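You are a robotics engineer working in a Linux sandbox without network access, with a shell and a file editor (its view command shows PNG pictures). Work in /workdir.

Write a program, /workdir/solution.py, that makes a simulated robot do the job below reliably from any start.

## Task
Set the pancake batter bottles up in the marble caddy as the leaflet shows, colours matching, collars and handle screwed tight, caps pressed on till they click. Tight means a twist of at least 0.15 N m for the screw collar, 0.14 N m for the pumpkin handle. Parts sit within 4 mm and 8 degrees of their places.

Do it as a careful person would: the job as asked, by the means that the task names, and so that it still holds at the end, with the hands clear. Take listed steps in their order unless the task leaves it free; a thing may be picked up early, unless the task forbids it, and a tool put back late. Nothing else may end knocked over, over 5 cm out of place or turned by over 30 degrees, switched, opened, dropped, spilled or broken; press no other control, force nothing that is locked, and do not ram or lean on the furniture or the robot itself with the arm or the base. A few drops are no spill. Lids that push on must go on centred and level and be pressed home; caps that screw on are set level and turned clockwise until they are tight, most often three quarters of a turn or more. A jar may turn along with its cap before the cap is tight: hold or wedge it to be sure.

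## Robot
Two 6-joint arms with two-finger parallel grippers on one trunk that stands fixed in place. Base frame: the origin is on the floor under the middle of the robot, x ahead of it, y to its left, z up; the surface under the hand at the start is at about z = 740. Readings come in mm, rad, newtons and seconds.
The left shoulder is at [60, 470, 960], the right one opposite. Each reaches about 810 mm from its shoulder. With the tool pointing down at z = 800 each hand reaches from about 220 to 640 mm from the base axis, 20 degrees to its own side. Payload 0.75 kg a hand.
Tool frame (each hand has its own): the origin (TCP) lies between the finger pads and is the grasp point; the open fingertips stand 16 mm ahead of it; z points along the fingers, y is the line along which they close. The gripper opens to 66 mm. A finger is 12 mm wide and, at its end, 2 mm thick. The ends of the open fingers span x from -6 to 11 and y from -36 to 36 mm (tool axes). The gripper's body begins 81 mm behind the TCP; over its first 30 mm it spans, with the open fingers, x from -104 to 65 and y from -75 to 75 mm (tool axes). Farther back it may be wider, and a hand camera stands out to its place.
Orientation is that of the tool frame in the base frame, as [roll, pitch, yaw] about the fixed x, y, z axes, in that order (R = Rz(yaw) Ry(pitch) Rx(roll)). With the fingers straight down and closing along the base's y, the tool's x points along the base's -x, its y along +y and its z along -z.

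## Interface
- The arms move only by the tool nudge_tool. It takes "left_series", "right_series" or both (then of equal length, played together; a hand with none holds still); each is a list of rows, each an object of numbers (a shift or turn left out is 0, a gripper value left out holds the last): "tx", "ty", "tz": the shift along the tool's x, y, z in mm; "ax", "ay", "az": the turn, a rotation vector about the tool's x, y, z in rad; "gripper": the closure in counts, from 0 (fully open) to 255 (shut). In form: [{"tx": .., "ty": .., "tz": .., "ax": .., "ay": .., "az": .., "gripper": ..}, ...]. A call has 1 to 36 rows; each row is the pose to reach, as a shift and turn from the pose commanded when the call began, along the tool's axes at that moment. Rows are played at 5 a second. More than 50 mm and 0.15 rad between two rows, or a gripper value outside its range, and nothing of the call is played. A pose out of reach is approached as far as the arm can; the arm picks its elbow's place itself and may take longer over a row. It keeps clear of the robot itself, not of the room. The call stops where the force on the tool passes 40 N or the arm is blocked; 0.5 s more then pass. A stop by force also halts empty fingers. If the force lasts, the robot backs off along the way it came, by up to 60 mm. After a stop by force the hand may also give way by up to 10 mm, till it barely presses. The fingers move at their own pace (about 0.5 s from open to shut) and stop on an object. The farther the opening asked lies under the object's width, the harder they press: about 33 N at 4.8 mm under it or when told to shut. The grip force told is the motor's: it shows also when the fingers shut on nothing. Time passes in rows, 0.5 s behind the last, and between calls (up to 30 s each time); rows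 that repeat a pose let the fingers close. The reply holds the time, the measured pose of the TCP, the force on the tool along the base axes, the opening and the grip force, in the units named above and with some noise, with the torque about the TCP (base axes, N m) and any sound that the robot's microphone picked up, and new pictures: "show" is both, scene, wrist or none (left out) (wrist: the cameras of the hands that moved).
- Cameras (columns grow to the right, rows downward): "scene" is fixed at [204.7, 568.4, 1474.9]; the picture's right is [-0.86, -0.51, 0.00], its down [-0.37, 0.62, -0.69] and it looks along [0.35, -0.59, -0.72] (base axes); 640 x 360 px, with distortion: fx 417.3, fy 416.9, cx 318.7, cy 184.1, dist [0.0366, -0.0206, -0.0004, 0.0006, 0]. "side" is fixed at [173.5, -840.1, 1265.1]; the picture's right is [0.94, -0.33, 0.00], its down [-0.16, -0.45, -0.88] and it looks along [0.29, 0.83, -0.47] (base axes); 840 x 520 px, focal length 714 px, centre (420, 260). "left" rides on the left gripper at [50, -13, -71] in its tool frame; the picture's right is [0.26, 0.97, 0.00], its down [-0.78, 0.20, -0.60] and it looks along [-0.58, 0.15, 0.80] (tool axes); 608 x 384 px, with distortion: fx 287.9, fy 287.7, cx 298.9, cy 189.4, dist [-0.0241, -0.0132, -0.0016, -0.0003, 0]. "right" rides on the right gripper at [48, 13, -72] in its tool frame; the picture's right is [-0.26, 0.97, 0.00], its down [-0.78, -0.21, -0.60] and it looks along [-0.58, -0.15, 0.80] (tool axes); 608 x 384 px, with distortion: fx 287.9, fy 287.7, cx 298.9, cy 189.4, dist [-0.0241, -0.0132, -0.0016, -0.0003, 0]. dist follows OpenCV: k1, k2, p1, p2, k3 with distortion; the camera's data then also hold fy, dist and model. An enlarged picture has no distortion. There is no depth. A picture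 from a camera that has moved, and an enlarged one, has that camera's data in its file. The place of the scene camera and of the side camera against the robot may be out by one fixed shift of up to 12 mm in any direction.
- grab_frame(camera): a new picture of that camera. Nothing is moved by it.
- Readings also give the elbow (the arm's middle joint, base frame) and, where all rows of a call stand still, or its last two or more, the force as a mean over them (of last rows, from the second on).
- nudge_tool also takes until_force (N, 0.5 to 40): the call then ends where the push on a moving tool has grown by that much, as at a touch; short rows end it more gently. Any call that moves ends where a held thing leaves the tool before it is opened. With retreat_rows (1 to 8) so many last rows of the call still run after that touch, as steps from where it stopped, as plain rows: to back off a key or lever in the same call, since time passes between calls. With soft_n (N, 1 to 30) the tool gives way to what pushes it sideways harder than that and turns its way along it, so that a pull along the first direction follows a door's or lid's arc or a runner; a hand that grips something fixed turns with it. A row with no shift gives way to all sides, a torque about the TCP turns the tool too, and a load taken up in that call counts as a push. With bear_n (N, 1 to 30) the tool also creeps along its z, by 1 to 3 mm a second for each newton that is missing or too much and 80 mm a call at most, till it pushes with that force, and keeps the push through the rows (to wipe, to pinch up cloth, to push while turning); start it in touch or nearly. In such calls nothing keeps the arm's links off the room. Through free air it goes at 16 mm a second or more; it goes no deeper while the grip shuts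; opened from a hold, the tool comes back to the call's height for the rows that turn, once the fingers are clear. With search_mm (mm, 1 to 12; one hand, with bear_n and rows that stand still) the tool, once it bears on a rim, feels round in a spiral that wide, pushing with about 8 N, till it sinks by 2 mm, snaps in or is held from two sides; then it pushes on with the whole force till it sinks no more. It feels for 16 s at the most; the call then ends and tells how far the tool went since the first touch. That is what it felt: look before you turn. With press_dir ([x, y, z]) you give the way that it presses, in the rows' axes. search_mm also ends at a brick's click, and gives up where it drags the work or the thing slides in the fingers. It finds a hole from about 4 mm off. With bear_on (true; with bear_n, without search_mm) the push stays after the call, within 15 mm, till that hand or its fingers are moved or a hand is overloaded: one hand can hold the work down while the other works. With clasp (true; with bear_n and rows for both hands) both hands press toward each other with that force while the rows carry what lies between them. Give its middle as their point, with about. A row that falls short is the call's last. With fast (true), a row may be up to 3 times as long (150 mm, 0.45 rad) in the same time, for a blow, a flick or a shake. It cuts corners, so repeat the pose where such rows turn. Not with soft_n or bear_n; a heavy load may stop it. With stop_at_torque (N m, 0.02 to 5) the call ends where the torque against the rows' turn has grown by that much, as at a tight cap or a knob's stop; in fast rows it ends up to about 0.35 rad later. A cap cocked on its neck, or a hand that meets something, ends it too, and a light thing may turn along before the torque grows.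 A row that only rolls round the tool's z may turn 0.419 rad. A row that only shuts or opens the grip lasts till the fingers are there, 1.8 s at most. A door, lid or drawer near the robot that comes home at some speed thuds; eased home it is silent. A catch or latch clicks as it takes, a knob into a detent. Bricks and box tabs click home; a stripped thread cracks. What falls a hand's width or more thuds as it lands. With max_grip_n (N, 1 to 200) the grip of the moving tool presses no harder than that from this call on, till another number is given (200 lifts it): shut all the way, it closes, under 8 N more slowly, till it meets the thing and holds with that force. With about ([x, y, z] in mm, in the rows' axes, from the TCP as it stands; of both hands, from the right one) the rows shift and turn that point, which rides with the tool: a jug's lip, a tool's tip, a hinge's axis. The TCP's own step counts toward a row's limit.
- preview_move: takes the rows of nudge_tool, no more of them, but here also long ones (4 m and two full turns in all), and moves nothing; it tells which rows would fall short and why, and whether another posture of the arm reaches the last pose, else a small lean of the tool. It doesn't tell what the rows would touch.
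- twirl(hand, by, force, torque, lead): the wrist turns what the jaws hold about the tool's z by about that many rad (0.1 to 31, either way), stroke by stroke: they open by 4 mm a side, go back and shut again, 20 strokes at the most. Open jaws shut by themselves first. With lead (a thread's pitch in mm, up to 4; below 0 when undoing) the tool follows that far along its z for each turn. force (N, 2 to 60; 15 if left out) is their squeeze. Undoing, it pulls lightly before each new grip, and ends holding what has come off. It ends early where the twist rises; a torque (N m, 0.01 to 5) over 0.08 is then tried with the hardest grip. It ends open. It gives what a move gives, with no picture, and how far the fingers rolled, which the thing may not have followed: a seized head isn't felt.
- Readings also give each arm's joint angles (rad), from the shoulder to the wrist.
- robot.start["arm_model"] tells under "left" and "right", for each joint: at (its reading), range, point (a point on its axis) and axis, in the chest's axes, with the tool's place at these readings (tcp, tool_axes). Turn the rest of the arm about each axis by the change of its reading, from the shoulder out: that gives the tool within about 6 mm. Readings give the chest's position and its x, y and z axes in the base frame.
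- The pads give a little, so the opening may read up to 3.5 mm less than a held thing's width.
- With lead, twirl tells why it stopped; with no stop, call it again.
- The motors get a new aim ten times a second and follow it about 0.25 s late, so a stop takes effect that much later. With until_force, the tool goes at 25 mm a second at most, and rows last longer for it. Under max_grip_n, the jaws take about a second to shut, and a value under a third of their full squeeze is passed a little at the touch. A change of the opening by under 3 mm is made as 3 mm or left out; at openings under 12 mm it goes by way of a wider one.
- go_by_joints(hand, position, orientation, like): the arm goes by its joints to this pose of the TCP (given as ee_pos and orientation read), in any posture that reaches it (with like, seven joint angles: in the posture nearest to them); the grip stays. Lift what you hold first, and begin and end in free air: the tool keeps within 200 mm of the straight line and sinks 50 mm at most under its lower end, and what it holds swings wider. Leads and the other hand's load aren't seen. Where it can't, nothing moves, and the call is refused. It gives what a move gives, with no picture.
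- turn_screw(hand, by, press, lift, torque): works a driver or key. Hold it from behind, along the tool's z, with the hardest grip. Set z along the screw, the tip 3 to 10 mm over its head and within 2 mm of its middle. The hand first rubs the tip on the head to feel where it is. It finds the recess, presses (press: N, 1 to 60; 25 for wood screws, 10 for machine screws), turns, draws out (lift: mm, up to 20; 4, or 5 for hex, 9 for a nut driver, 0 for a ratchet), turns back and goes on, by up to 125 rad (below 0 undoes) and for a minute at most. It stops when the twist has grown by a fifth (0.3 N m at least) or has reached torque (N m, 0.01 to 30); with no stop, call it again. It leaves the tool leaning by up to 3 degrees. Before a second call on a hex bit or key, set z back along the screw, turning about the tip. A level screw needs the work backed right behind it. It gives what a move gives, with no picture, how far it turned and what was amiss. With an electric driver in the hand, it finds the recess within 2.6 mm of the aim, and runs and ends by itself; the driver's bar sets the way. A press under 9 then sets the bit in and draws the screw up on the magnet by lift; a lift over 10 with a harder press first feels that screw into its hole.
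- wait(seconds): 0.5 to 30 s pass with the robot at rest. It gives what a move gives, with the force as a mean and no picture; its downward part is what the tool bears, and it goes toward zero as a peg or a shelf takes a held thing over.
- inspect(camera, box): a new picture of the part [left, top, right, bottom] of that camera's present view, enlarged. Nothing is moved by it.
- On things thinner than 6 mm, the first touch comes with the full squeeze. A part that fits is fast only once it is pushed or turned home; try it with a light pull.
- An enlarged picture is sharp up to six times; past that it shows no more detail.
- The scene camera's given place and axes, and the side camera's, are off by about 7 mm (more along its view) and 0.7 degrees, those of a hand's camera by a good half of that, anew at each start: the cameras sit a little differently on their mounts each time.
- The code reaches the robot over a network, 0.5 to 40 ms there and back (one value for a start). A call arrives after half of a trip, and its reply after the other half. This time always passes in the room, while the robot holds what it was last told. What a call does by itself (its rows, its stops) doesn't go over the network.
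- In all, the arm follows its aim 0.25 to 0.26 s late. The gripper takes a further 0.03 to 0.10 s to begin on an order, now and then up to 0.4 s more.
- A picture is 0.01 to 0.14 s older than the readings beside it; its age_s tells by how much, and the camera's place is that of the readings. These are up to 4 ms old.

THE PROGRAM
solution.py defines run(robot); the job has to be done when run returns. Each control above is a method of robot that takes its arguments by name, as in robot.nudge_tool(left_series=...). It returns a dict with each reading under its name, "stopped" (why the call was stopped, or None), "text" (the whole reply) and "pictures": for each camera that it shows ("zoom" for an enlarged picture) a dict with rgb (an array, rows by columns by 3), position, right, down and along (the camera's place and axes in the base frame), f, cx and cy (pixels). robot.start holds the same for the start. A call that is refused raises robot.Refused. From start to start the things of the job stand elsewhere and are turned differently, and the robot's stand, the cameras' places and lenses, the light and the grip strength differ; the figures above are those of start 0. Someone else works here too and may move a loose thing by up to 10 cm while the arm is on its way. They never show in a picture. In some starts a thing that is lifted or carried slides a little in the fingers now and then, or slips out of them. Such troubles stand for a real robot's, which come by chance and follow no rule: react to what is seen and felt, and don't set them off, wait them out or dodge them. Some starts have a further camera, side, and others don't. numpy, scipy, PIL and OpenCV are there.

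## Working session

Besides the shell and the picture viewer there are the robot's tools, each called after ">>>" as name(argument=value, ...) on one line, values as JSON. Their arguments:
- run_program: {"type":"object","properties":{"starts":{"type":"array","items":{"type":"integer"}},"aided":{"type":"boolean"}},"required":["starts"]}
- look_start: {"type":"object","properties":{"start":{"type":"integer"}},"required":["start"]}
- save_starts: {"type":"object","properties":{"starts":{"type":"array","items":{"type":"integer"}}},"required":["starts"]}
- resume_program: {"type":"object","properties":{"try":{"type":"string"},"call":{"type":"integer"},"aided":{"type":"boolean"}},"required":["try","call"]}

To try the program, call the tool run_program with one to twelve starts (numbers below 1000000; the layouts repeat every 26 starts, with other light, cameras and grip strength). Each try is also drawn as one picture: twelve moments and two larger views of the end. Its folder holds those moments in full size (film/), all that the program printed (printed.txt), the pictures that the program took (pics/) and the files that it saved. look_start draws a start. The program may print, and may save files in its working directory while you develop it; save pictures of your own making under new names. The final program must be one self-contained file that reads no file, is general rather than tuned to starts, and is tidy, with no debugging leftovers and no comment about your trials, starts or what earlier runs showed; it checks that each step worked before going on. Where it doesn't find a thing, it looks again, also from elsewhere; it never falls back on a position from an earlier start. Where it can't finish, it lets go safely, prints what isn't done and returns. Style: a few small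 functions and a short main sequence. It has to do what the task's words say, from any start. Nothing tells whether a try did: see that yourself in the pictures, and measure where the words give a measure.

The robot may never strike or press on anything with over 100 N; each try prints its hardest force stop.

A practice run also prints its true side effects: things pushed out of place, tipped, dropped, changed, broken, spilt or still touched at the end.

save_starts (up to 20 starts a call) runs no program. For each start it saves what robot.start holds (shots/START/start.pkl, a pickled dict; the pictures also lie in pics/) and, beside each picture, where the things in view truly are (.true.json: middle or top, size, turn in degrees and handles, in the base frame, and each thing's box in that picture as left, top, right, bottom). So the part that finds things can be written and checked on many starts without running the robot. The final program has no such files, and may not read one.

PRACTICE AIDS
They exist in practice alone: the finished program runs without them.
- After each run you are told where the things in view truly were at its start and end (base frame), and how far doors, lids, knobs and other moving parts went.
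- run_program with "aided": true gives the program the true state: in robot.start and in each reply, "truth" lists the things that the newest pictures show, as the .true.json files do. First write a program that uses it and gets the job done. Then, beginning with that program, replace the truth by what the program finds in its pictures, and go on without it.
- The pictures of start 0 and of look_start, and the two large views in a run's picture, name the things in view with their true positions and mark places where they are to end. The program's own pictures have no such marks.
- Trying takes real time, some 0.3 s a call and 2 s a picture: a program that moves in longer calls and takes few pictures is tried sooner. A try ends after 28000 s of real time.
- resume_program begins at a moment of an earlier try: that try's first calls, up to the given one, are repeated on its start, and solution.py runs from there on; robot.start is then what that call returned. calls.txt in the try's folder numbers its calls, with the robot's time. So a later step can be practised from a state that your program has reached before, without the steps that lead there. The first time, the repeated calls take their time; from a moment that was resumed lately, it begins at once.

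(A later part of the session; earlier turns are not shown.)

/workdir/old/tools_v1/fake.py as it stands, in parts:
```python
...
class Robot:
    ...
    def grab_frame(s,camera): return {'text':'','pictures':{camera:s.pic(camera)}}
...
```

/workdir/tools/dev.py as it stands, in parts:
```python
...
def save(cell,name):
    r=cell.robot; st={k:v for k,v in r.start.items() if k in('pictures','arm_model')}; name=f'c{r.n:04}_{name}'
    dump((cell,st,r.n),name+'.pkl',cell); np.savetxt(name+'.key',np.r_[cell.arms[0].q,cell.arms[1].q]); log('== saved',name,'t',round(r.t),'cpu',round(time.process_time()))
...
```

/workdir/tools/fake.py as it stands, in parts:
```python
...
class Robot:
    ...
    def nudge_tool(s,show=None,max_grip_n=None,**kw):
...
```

```bash
cd /workdir; head -c 600 runs/036_start1031/calls.txt; echo; for d in runs/035_* runs/036_*; do echo "$d slips=$(grep -c 'left the tool' $d/printed.txt) moved=$(grep -c 'not where it was' $d/printed.txt) lost=$(grep -c 'fingers lost' $d/printed.txt) notdone=$(grep -c 'Not done' $d/printed.txt) other=$(grep Trouble $d/printed.txt | grep -v -c -e 'left the tool' -e 'not where it was' -e 'fingers lost') crack=$(grep -ci crack $d/calls.txt) snap=$(grep -ci -e snap -e click $d/calls.txt)"; done; cat runs/035_*/printed.txt runs/036_*/printed.txt | grep -o 'tight at [0-9.]*' | awk '{print $3}' | sort -n | sed -n '1p;$p'
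python3 - <<'E'
import glob,os
from PIL import Image, ImageDraw
ds=sorted(glob.glob('runs/036_start*'))
W=Image.new('RGB',(4*400,3*253))
for k,d in enumerate(ds):
    fs=sorted(glob.glob(d+'/pics/*_zoom.png'),key=lambda f:int(os.path.basename(f).split('_')[0]))
    im=Image.open(fs[-1]).convert('RGB'); im.thumbnail((400,400))
    ImageDraw.Draw(im).text((3,3),d[-4:],fill=(255,0,0))
    W.paste(im,((k%4)*400,(k//4)*253))
W.save('tmp/end036.png')
E
```

```text
1 4.0 s nudge_tool
2 5.8 s nudge_tool
3 7.7 s nudge_tool
4 10.8 s nudge_tool
5 12.6 s nudge_tool
6 15.3 s nudge_tool
7 16.7 s nudge_tool
8 18.5 s nudge_tool
9 21.6 s nudge_tool
10 24.6 s nudge_tool
11 27.4 s nudge_tool
12 29.1 s nudge_tool
13 34.3 s nudge_tool
14 36.3 s nudge_tool
15 40.1 s nudge_tool
16 73.0 s nudge_tool
17 76.4 s nudge_tool
18 77.4 s wait
19 77.4 s inspect
20 78.8 s nudge_tool
21 79.7 s nudge_tool
22 80.7 s nudge_tool
23 81.6 s nudge_tool
24 83.1 s nudge_tool
25 84.2 s nudge_tool
26 85.1 s nudge_tool
27 86.0 s nudge_tool
28 87.0 s nudge_tool
29 87.9 s nudge_tool
30 88.8 s nu
runs/035_start1014 slips=0 moved=0 lost=0 notdone=0 other=0 crack=0 snap=0
runs/035_start1015 slips=3 moved=0 lost=0 notdone=1 other=5 crack=0 snap=0
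runs/035_start1016 slips=0 moved=0 lost=0 notdone=0 other=0 crack=0 snap=0
runs/035_start1017 slips=0 moved=0 lost=0 notdone=0 other=0 crack=0 snap=0
runs/035_start1018 slips=0 moved=0 lost=0 notdone=0 other=0 crack=0 snap=0
runs/035_start1019 slips=0 moved=1 lost=0 notdone=0 other=0 crack=0 snap=0
runs/035_start1020 slips=1 moved=0 lost=0 notdone=0 other=0 crack=0 snap=0
runs/035_start1021 slips=0 moved=0 lost=0 notdone=0 other=0 crack=0 snap=0
runs/035_start1022 slips=0 moved=0 lost=0 notdone=0 other=0 crack=0 snap=0
runs/035_start1023 slips=0 moved=0 lost=0 notdone=0 other=0 crack=0 snap=0
runs/035_start1024 slips=0 moved=0 lost=0 notdone=0 other=0 crack=0 snap=0
runs/035_start1025 slips=1 moved=0 lost=0 notdone=0 other=0 crack=0 snap=0
runs/036_start1026 slips=1 moved=0 lost=0 notdone=0 other=0 crack=0 snap=0
runs/036_start1027 slips=2 moved=0 lost=0 notdone=0 other=0 crack=0 snap=0
runs/036_start1029 slips=2 moved=1 lost=0 notdone=0 other=0 crack=0 snap=0
runs/036_start1031 slips=0 moved=0 lost=0 notdone=0 other=0 crack=0 snap=0
runs/036_start1032 slips=0 moved=0 lost=1 notdone=0 other=0 crack=0 snap=0
runs/036_start1033 slips=0 moved=0 lost=0 notdone=0 other=0 crack=0 snap=0
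runs/036_start1034 slips=0 moved=0 lost=0 notdone=0 other=0 crack=0 snap=0
runs/036_start1035 slips=0 moved=0 lost=0 notdone=0 other=0 crack=0 snap=0
runs/036_start1036 slips=0 moved=0 lost=0 notdone=0 other=0 crack=0 snap=0
runs/036_start1037 slips=0 moved=1 lost=0 notdone=0 other=0 crack=0 snap=0
runs/036_start1038 slips=0 moved=0 lost=0 notdone=0 other=0 crack=0 snap=0
runs/036_start1039 slips=6 moved=0 lost=0 notdone=0 other=0 crack=0 snap=0
0.28
0.59
```

View /workdir/tmp/end036.png

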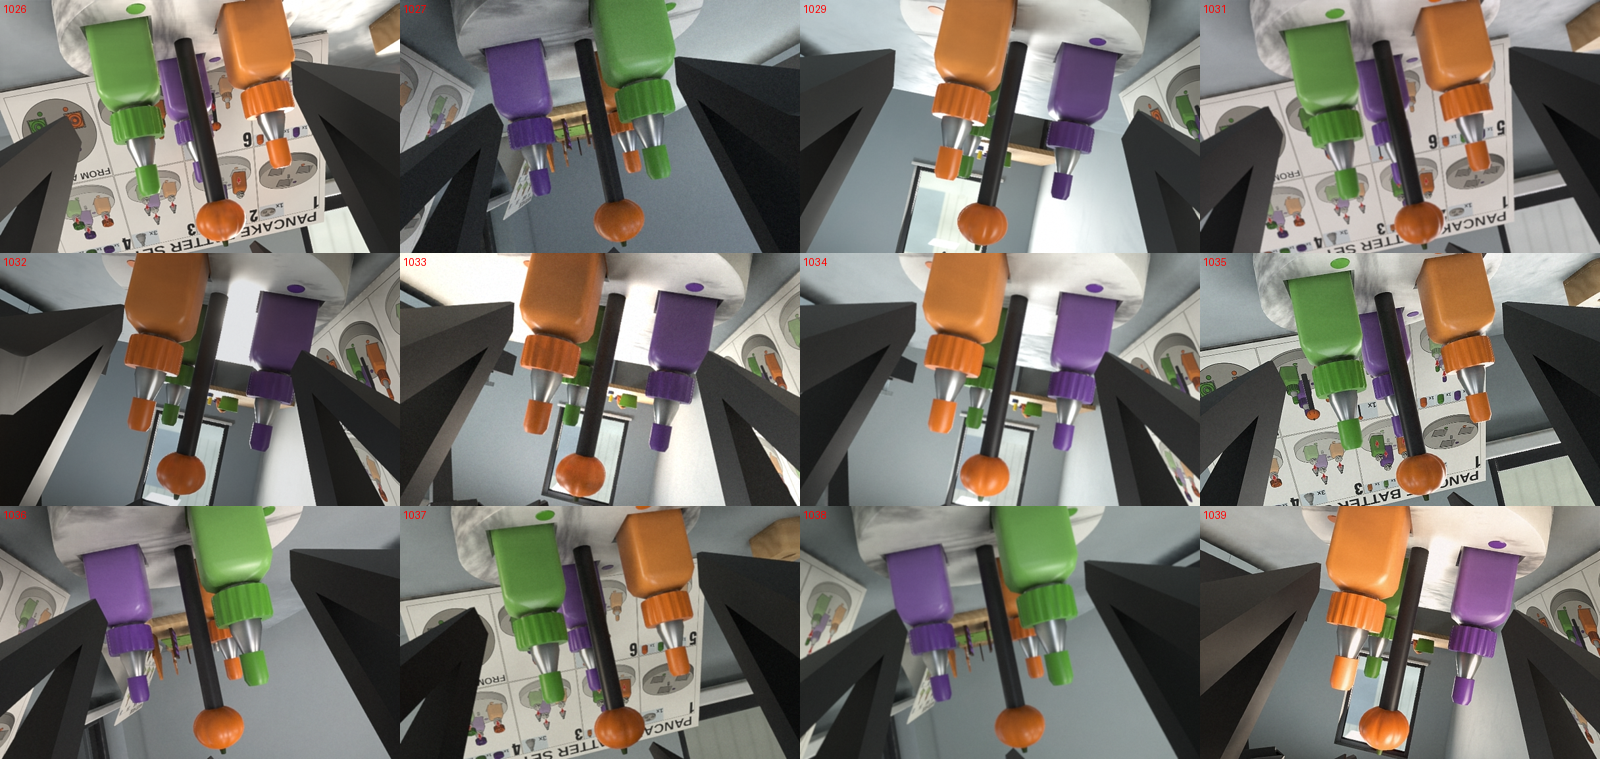

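```bash
cd /workdir && tail -32 runs/036_start1031/calls.txt; echo; tail -32 runs/036_start1036/calls.txt | tr '\n' ';'; echo; cat tools/tight.py; cat tools/build.sh; cat src/30_view.py | head -30
```

```text
974 2017.3 s nudge_tool
975 2022.4 s nudge_tool
976 2028.9 s nudge_tool
977 2034.1 s nudge_tool
978 2042.0 s nudge_tool
979 2047.3 s nudge_tool
980 2054.1 s nudge_tool
981 2059.3 s nudge_tool
982 2065.8 s nudge_tool
983 2070.8 s nudge_tool
984 2078.7 s nudge_tool
985 2083.9 s nudge_tool
986 2089.5 s nudge_tool
987 2093.5 s nudge_tool
988 2095.0 s nudge_tool
989 2096.3 s nudge_tool
990 2097.7 s nudge_tool
991 2099.0 s nudge_tool
992 2100.3 s nudge_tool
993 2101.3 s nudge_tool
994 2102.8 s nudge_tool
995 2107.3 s nudge_tool
996 2108.4 s wait
997 2108.4 s inspect
998 2113.3 s nudge_tool
999 2117.6 s nudge_tool
1000 2118.7 s wait
1001 2118.7 s inspect
1002 2123.4 s nudge_tool
1003 2124.2 s nudge_tool
1004 2124.9 s nudge_tool
1005 2128.9 s nudge_tool

896 1716.3 s nudge_tool;897 1720.1 s nudge_tool;898 1724.8 s nudge_tool;899 1728.6 s nudge_tool;900 1734.5 s nudge_tool;901 1738.3 s nudge_tool;902 1744.2 s nudge_tool;903 1747.8 s nudge_tool;904 1752.9 s nudge_tool;905 1756.5 s nudge_tool;906 1763.2 s nudge_tool;907 1767.0 s nudge_tool;908 1769.2 s nudge_tool;909 1771.0 s nudge_tool;910 1772.5 s nudge_tool;911 1773.9 s nudge_tool;912 1775.2 s nudge_tool;913 1776.6 s nudge_tool;914 1777.9 s nudge_tool;915 1778.9 s nudge_tool;916 1780.4 s nudge_tool;917 1785.5 s nudge_tool;918 1786.6 s wait;919 1786.6 s inspect;920 1792.0 s nudge_tool;921 1796.1 s nudge_tool;922 1797.2 s wait;923 1797.2 s inspect;924 1801.6 s nudge_tool;925 1802.4 s nudge_tool;926 1803.3 s nudge_tool;927 1806.9 s nudge_tool;
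STEPS=[('bottle','orange'),('nozzle','orange'),('collar','orange'),('handle',None)]
def true_yaw(cell,thing):
    r=cell.robot.grab_frame(camera='scene'); out=[]
    for t in r.get('truth',[]):
        k=KIND.get(t['name'])
        if k in(thing.kind,'bottle' if thing.kind=='collar' else 'caddy') and np.hypot(*(np.array(t['centre'][:2])-thing.pose[:2,3]))<25: out.append(f"{k} {t['yaw']} z{t['centre'][2]}")
    return out
def screw(cell, thing):
    part, at = thing.part, 0.0
    midway = shift(z=(part.home - thing.seat[2, 3]) / 2) @ thing.pose
    arm, slant, heading, reach = best_stroke(cell.eases(thing, part, midway, 35))
    hold = grasp(part, heading, slant)
    approach(cell, arm, thing, hold)
    foot = shift(*thing.pivot[:2], thing.pose[2, 3] - thing.seat[2, 3]) @ turn(2, spin(thing.pose))
    def arc(start, end):
        angles = np.linspace(start, end, int(abs(end - start) / 0.12) + 2)[1:]
        return list(arm.solve(foot @ shift(z=thing.seat[2, 3]) @ turn(2, -angles) @ hold))
    def tell(what):
        a=-spin(np.linalg.inv(foot) @ arm.tool @ np.linalg.inv(hold))
        log('TT',thing.kind,what,f'at {a/DEG:.1f}','F',arm.force,'T',arm.torque,'w',arm.width,arm.squeeze,*true_yaw(cell,thing))
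    def strok(start, end, width=0, **guard):
        nonlocal at
        path = arc(start, end)
        stopped = arm.play([arm.aim] + arm.aims(path + path[-1:] * 2), width, **guard)
        at = -spin(np.linalg.inv(foot) @ arm.tool @ np.linalg.inv(hold))
        return stopped
    for i in range(int(MOST_TURNS * 2 * np.pi / reach)):
        if i==0 or thing.seat[2,3]<part.home+1.0: tell(f'before {i}')
        if i==1:
            for angle in np.arange(0, min(reach, 15 * DEG), 3 * DEG):
                strok(angle, angle + 3 * DEG, None); tell('dry')
            arm.follow(arc(at, 0), part.width + 9)
            for angle in np.arange(0, min(reach, 15 * DEG), 3 * DEG):
                strok(angle, angle + 3 * DEG); tell('free')
            arm.follow(arc(at, 0), part.width + 9)
        stopped = strok(0, reach, stop_at_torque=SNUG)
        if stopped: tell('stop')
        thing.seat[2, 3] = max(thing.seat[2, 3] - max(at, 0) / (2 * np.pi) * PITCH, part.home)
        arm.follow(arc(at, 0), part.width + 9)
        if stopped:
            tell('back')
            for angle in np.arange(0, min(reach, 30 * DEG), 3 * DEG):
                strok(angle, angle + 3 * DEG); tell('step')
                if arm.torque[2] > 0.65: break
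            arm.follow(arc(at, 0), part.width + 9); tell('back')
            let_go(arm, thing)
            return arm
    raise Failed(f"the {thing} does not get tight")
#!/bin/bash
cd /workdir; cat src/[1-9]*.py "$@" > solution.py; python3 -c "import ast;ast.parse(open('solution.py').read())"
# ---------------------------------------------------------------- pictures

def camera_pose(picture):
    pose = shift(*picture["position"])
    pose[:3, :3] = Rotation.from_matrix(np.c_[picture["right"], picture["down"], picture["along"]]).as_matrix()
    return pose


@functools.lru_cache(40)
def blurred(view, width):
    return cv2.GaussianBlur(view.rgb.astype(np.float32), (0, 0), width)


class View:
    """A picture from a hand's camera, freed of distortion."""

    def __init__(self, arm, picture, arms):
        self.arm, self.hands = arm, {a: (a.q, a.width) for a in (arm, *arms)}
        self.on_tool = np.linalg.inv(arm.forward(arm.q)) @ arm.stand @ camera_pose(picture)
        self.focal = np.array([picture["f"], picture.get("fy", picture["f"])])
        self.centre = np.array([picture["cx"], picture["cy"]])
        self.rgb, self.drift = picture["rgb"], np.zeros(3)
        self.size = np.array(self.rgb.shape[1::-1])
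        if "dist" in picture:
            lens = np.r_[np.c_[np.diag(self.focal), self.centre], [[0, 0, 1]]]
            self.rgb = cv2.undistort(self.rgb, lens, np.array(picture["dist"], float))
        self.place()

    def place(self):
        """Works out where the camera and the fingers were, by the arms' calibration."""
```

```bash
cd /workdir && cat > tools/untwist.py <<'E'
import numpy as np
from scipy.spatial.transform import Rotation
def run(robot):
    s = robot.start
    hand = max(("left", "right"), key=lambda h: s[h + "_finger_force"])
    def tell(what, r):
        seen = robot.grab_frame(camera="scene").get("truth", []) + robot.grab_frame(camera=hand).get("truth", [])
        t = {x["name"]: x for x in seen if x["name"] in ("pumpkin handle", "marble caddy")}
        R = Rotation.from_euler("xyz", r[hand + "_orientation"]).as_matrix()
        print(what, "yaw %.1f" % np.degrees(np.arctan2(R[1, 1], R[0, 1])), "F", r[hand + "_force"], "Tz", r[hand + "_ft_torque"][2], "w", r[hand + "_grip_width"],
              [(k[:4], v.get("yaw"), v.get("centre", [0, 0, 0])[2]) for k, v in t.items()], "CRACK" if "crack" in r["text"] else "")
        return R
    R = tell("start " + hand, s)
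    for sign, n, deg in ((-1, 2, 3), (1, 16, 4)):
        for i in range(n):
            w = R.T @ np.array([0, 0, sign * np.radians(deg)])
            row = dict(ax=float(w[0]), ay=float(w[1]), az=float(w[2]))
            r = robot.nudge_tool(**{hand + "_series": [row] * 3}, about=[2, 0, 8])
            R = tell("on " if sign < 0 else "off", r)
E
cp tools/untwist.py solution.py
```

```text
(no output)
```

>>> resume_program(try="036_start1031", call=992, aided=true)

```text
start 1031: the program ran to its end; ended at 2120 s after 56 calls; force stops 0; side effects: pb handle is still touched; picture: runs/037_start1031/film.png
truly, at the start (base frame, mm): batter bottle middle [610.0, 367.0, 795.0], turned -101.0 degrees; piping nozzle middle [469.0, -250.0, 759.0], turned 174.0 degrees; batter bottle middle [356.0, 116.0, 795.0], turned -147.0 degrees; piping nozzle middle [347.0, -91.0, 759.0], turned -99.0 degrees; batter bottle middle [574.0, 255.0, 795.0], turned 35.0 degrees; piping nozzle middle [376.0, -225.0, 759.0], turned 106.0 degrees; screw collar middle [726.0, -336.0, 750.0], turned -43.0 degrees; nozzle cap middle [436.0, -151.0, 751.0], turned -26.0 degrees; screw collar middle [563.0, -283.0, 750.0], turned 72.0 degrees; nozzle cap middle [607.0, -204.0, 751.0], turned 4.0 degrees; screw collar middle [423.0, -400.0, 750.0], turned 135.0 degrees; nozzle cap middle [527.0, -190.0, 751.0], turned 124.0 degrees; pumpkin handle middle [423.0, 273.0, 755.0], turned -79.0 degrees; marble caddy middle [540.0, -10.0, 765.0], turned -90.0 degrees; sugar pumpkin middle [430.0, 440.0, 769.0], turned -90.0 degrees
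truly, at the end (base frame, mm): batter bottle middle [510.0, 48.0, 804.0], turned -172.0 degrees; piping nozzle middle [604.0, 15.0, 871.0], turned -157.0 degrees; batter bottle middle [527.0, -51.0, 806.0], turned -172.0 degrees; piping nozzle middle [527.0, -49.0, 872.0], turned -51.0 degrees; batter bottle middle [604.0, 13.0, 805.0], turned 98.0 degrees; piping nozzle middle [510.0, 49.0, 869.0], turned -159.0 degrees; screw collar middle [510.0, 49.0, 846.0], turned -169.0 degrees; nozzle cap middle [509.0, 50.0, 887.0], turned 36.0 degrees; screw collar middle [527.0, -50.0, 849.0], turned -37.0 degrees; nozzle cap middle [526.0, -49.0, 889.0], turned 30.0 degrees; screw collar middle [604.0, 14.0, 848.0], turned -68.0 degrees; nozzle cap middle [603.0, 15.0, 889.0], turned 155.0 degrees; pumpkin handle middle [546.0, 5.0, 865.0], turned 90.0 degrees; marble caddy middle [548.0, 3.0, 767.0], turned -80.0 degrees; leaflet middle [782.0, -27.0, 873.0], turned -86.0 degrees; handle rest middle [650.0, 290.0, 760.0], turned -90.0 degrees
start left yaw 62.7 F [0.5, -2.6, 0.0] Tz 0.61 w 40.3 [('pump', 44.0, 864.0), ('marb', -90.0, 765.0)] 
on  yaw 59.7 F [1.1, -3.6, -0.1] Tz 0.42 w 40.3 [('pump', 44.0, 864.0), ('marb', -90.0, 765.0)] 
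on  yaw 56.7 F [4.1, -5.1, 0.2] Tz 0.55 w 40.3 [('pump', 44.0, 864.0), ('marb', -90.0, 765.0)] 
off yaw 60.3 F [4.2, -4.5, -5.6] Tz 0.0 w 39.9 [('pump', 48.0, 864.0), ('marb', -88.0, 766.0)] 
off yaw 64.7 F [5.5, -2.3, -6.2] Tz 0.02 w 39.9 [('pump', 52.0, 864.0), ('marb', -84.0, 766.0)] 
off yaw 68.9 F [5.0, -1.1, -6.7] Tz -0.28 w 40.3 [('pump', 56.0, 864.0), ('marb', -82.0, 765.0)] 
off yaw 72.7 F [4.8, 0.3, -6.6] Tz -0.3 w 40.3 [('pump', 60.0, 864.0), ('marb', -80.0, 765.0)] 
off yaw 76.8 F [3.4, 1.5, -6.1] Tz -0.24 w 40.3 [('pump', 64.0, 864.0), ('marb', -80.0, 765.0)] 
off yaw 80.8 F [2.4, 1.0, -6.3] Tz -0.24 w 40.3 [('pump', 68.0, 864.0), ('marb', -80.0, 765.0)] 
off yaw 84.6 F [3.3, 0.4, -7.2] Tz -0.2 w 40.3 [('pump', 72.0, 864.0), ('marb', -80.0, 765.0)] 
off yaw 88.8 F [2.6, 1.7, -6.1] Tz -0.13 w 40.3 [('pump', 76.0, 864.0), ('marb', -80.0, 765.0)] 
off yaw 93.2 F [-1.7, 5.6, -6.2] Tz -0.1 w 40.3 [('pump', 81.0, 864.0), ('marb', -80.0, 765.0)] 
off yaw 96.8 F [0.9, 3.8, -6.5] Tz -0.02 w 40.3 [('pump', 85.0, 864.0), ('marb', -80.0, 765.0)] 
off yaw 100.0 F [6.6, -1.8, -7.5] Tz -0.12 w 40.3 [('pump', 88.0, 864.0), ('marb', -80.0, 766.0)] 
off yaw 100.3 F [7.6, -2.4, -4.5] Tz -0.07 w 40.3 [('pump', 88.0, 864.0), ('marb', -80.0, 766.0)] 
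off yaw 100.9 F [5.8, -2.4, -4.8] Tz -0.1 w 40.3 [('pump', 89.0, 865.0), ('marb', -80.0, 766.0)] 
off yaw 101.2 F [6.4, -2.6, -4.2] Tz -0.13 w 40.3 [('pump', 89.0, 865.0), ('marb', -80.0, 766.0)] 
off yaw 101.8 F [6.7, -2.5, -4.8] Tz -0.12 w 40.3 [('pump', 90.0, 865.0), ('marb', -80.0, 767.0)] 
off yaw 102.1 F [7.2, -3.1, -5.2] Tz -0.12 w 40.3 [('pump', 90.0, 865.0), ('marb', -80.0, 767.0)]
```

```bash
cd /workdir && cp tmp/sol_035.py solution.py; cat runs/037_*/printed.txt
```

```text
start left yaw 62.7 F [0.5, -2.6, 0.0] Tz 0.61 w 40.3 [('pump', 44.0, 864.0), ('marb', -90.0, 765.0)] 
on  yaw 59.7 F [1.1, -3.6, -0.1] Tz 0.42 w 40.3 [('pump', 44.0, 864.0), ('marb', -90.0, 765.0)] 
on  yaw 56.7 F [4.1, -5.1, 0.2] Tz 0.55 w 40.3 [('pump', 44.0, 864.0), ('marb', -90.0, 765.0)] 
off yaw 60.3 F [4.2, -4.5, -5.6] Tz 0.0 w 39.9 [('pump', 48.0, 864.0), ('marb', -88.0, 766.0)] 
off yaw 64.7 F [5.5, -2.3, -6.2] Tz 0.02 w 39.9 [('pump', 52.0, 864.0), ('marb', -84.0, 766.0)] 
off yaw 68.9 F [5.0, -1.1, -6.7] Tz -0.28 w 40.3 [('pump', 56.0, 864.0), ('marb', -82.0, 765.0)] 
off yaw 72.7 F [4.8, 0.3, -6.6] Tz -0.3 w 40.3 [('pump', 60.0, 864.0), ('marb', -80.0, 765.0)] 
off yaw 76.8 F [3.4, 1.5, -6.1] Tz -0.24 w 40.3 [('pump', 64.0, 864.0), ('marb', -80.0, 765.0)] 
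off yaw 80.8 F [2.4, 1.0, -6.3] Tz -0.24 w 40.3 [('pump', 68.0, 864.0), ('marb', -80.0, 765.0)] 
off yaw 84.6 F [3.3, 0.4, -7.2] Tz -0.2 w 40.3 [('pump', 72.0, 864.0), ('marb', -80.0, 765.0)] 
off yaw 88.8 F [2.6, 1.7, -6.1] Tz -0.13 w 40.3 [('pump', 76.0, 864.0), ('marb', -80.0, 765.0)] 
off yaw 93.2 F [-1.7, 5.6, -6.2] Tz -0.1 w 40.3 [('pump', 81.0, 864.0), ('marb', -80.0, 765.0)] 
off yaw 96.8 F [0.9, 3.8, -6.5] Tz -0.02 w 40.3 [('pump', 85.0, 864.0), ('marb', -80.0, 765.0)] 
off yaw 100.0 F [6.6, -1.8, -7.5] Tz -0.12 w 40.3 [('pump', 88.0, 864.0), ('marb', -80.0, 766.0)] 
off yaw 100.3 F [7.6, -2.4, -4.5] Tz -0.07 w 40.3 [('pump', 88.0, 864.0), ('marb', -80.0, 766.0)] 
off yaw 100.9 F [5.8, -2.4, -4.8] Tz -0.1 w 40.3 [('pump', 89.0, 865.0), ('marb', -80.0, 766.0)] 
off yaw 101.2 F [6.4, -2.6, -4.2] Tz -0.13 w 40.3 [('pump', 89.0, 865.0), ('marb', -80.0, 766.0)] 
off yaw 101.8 F [6.7, -2.5, -4.8] Tz -0.12 w 40.3 [('pump', 90.0, 865.0), ('marb', -80.0, 767.0)] 
off yaw 102.1 F [7.2, -3.1, -5.2] Tz -0.12 w 40.3 [('pump', 90.0, 865.0), ('marb', -80.0, 767.0)] 
```

```bash
cd /workdir && cmp solution.py runs/036_start1039/solution.py && cmp solution.py runs/035_start1014/solution.py && echo "identical to the tried version" && python3 -c "import solution; print(solution.run)" && grep -n -i -E "truth|open\(|pickle|imwrite|\.save" solution.py
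```

```text
identical to the tried version
<function run at 0x7fb7ad2f7420>
```

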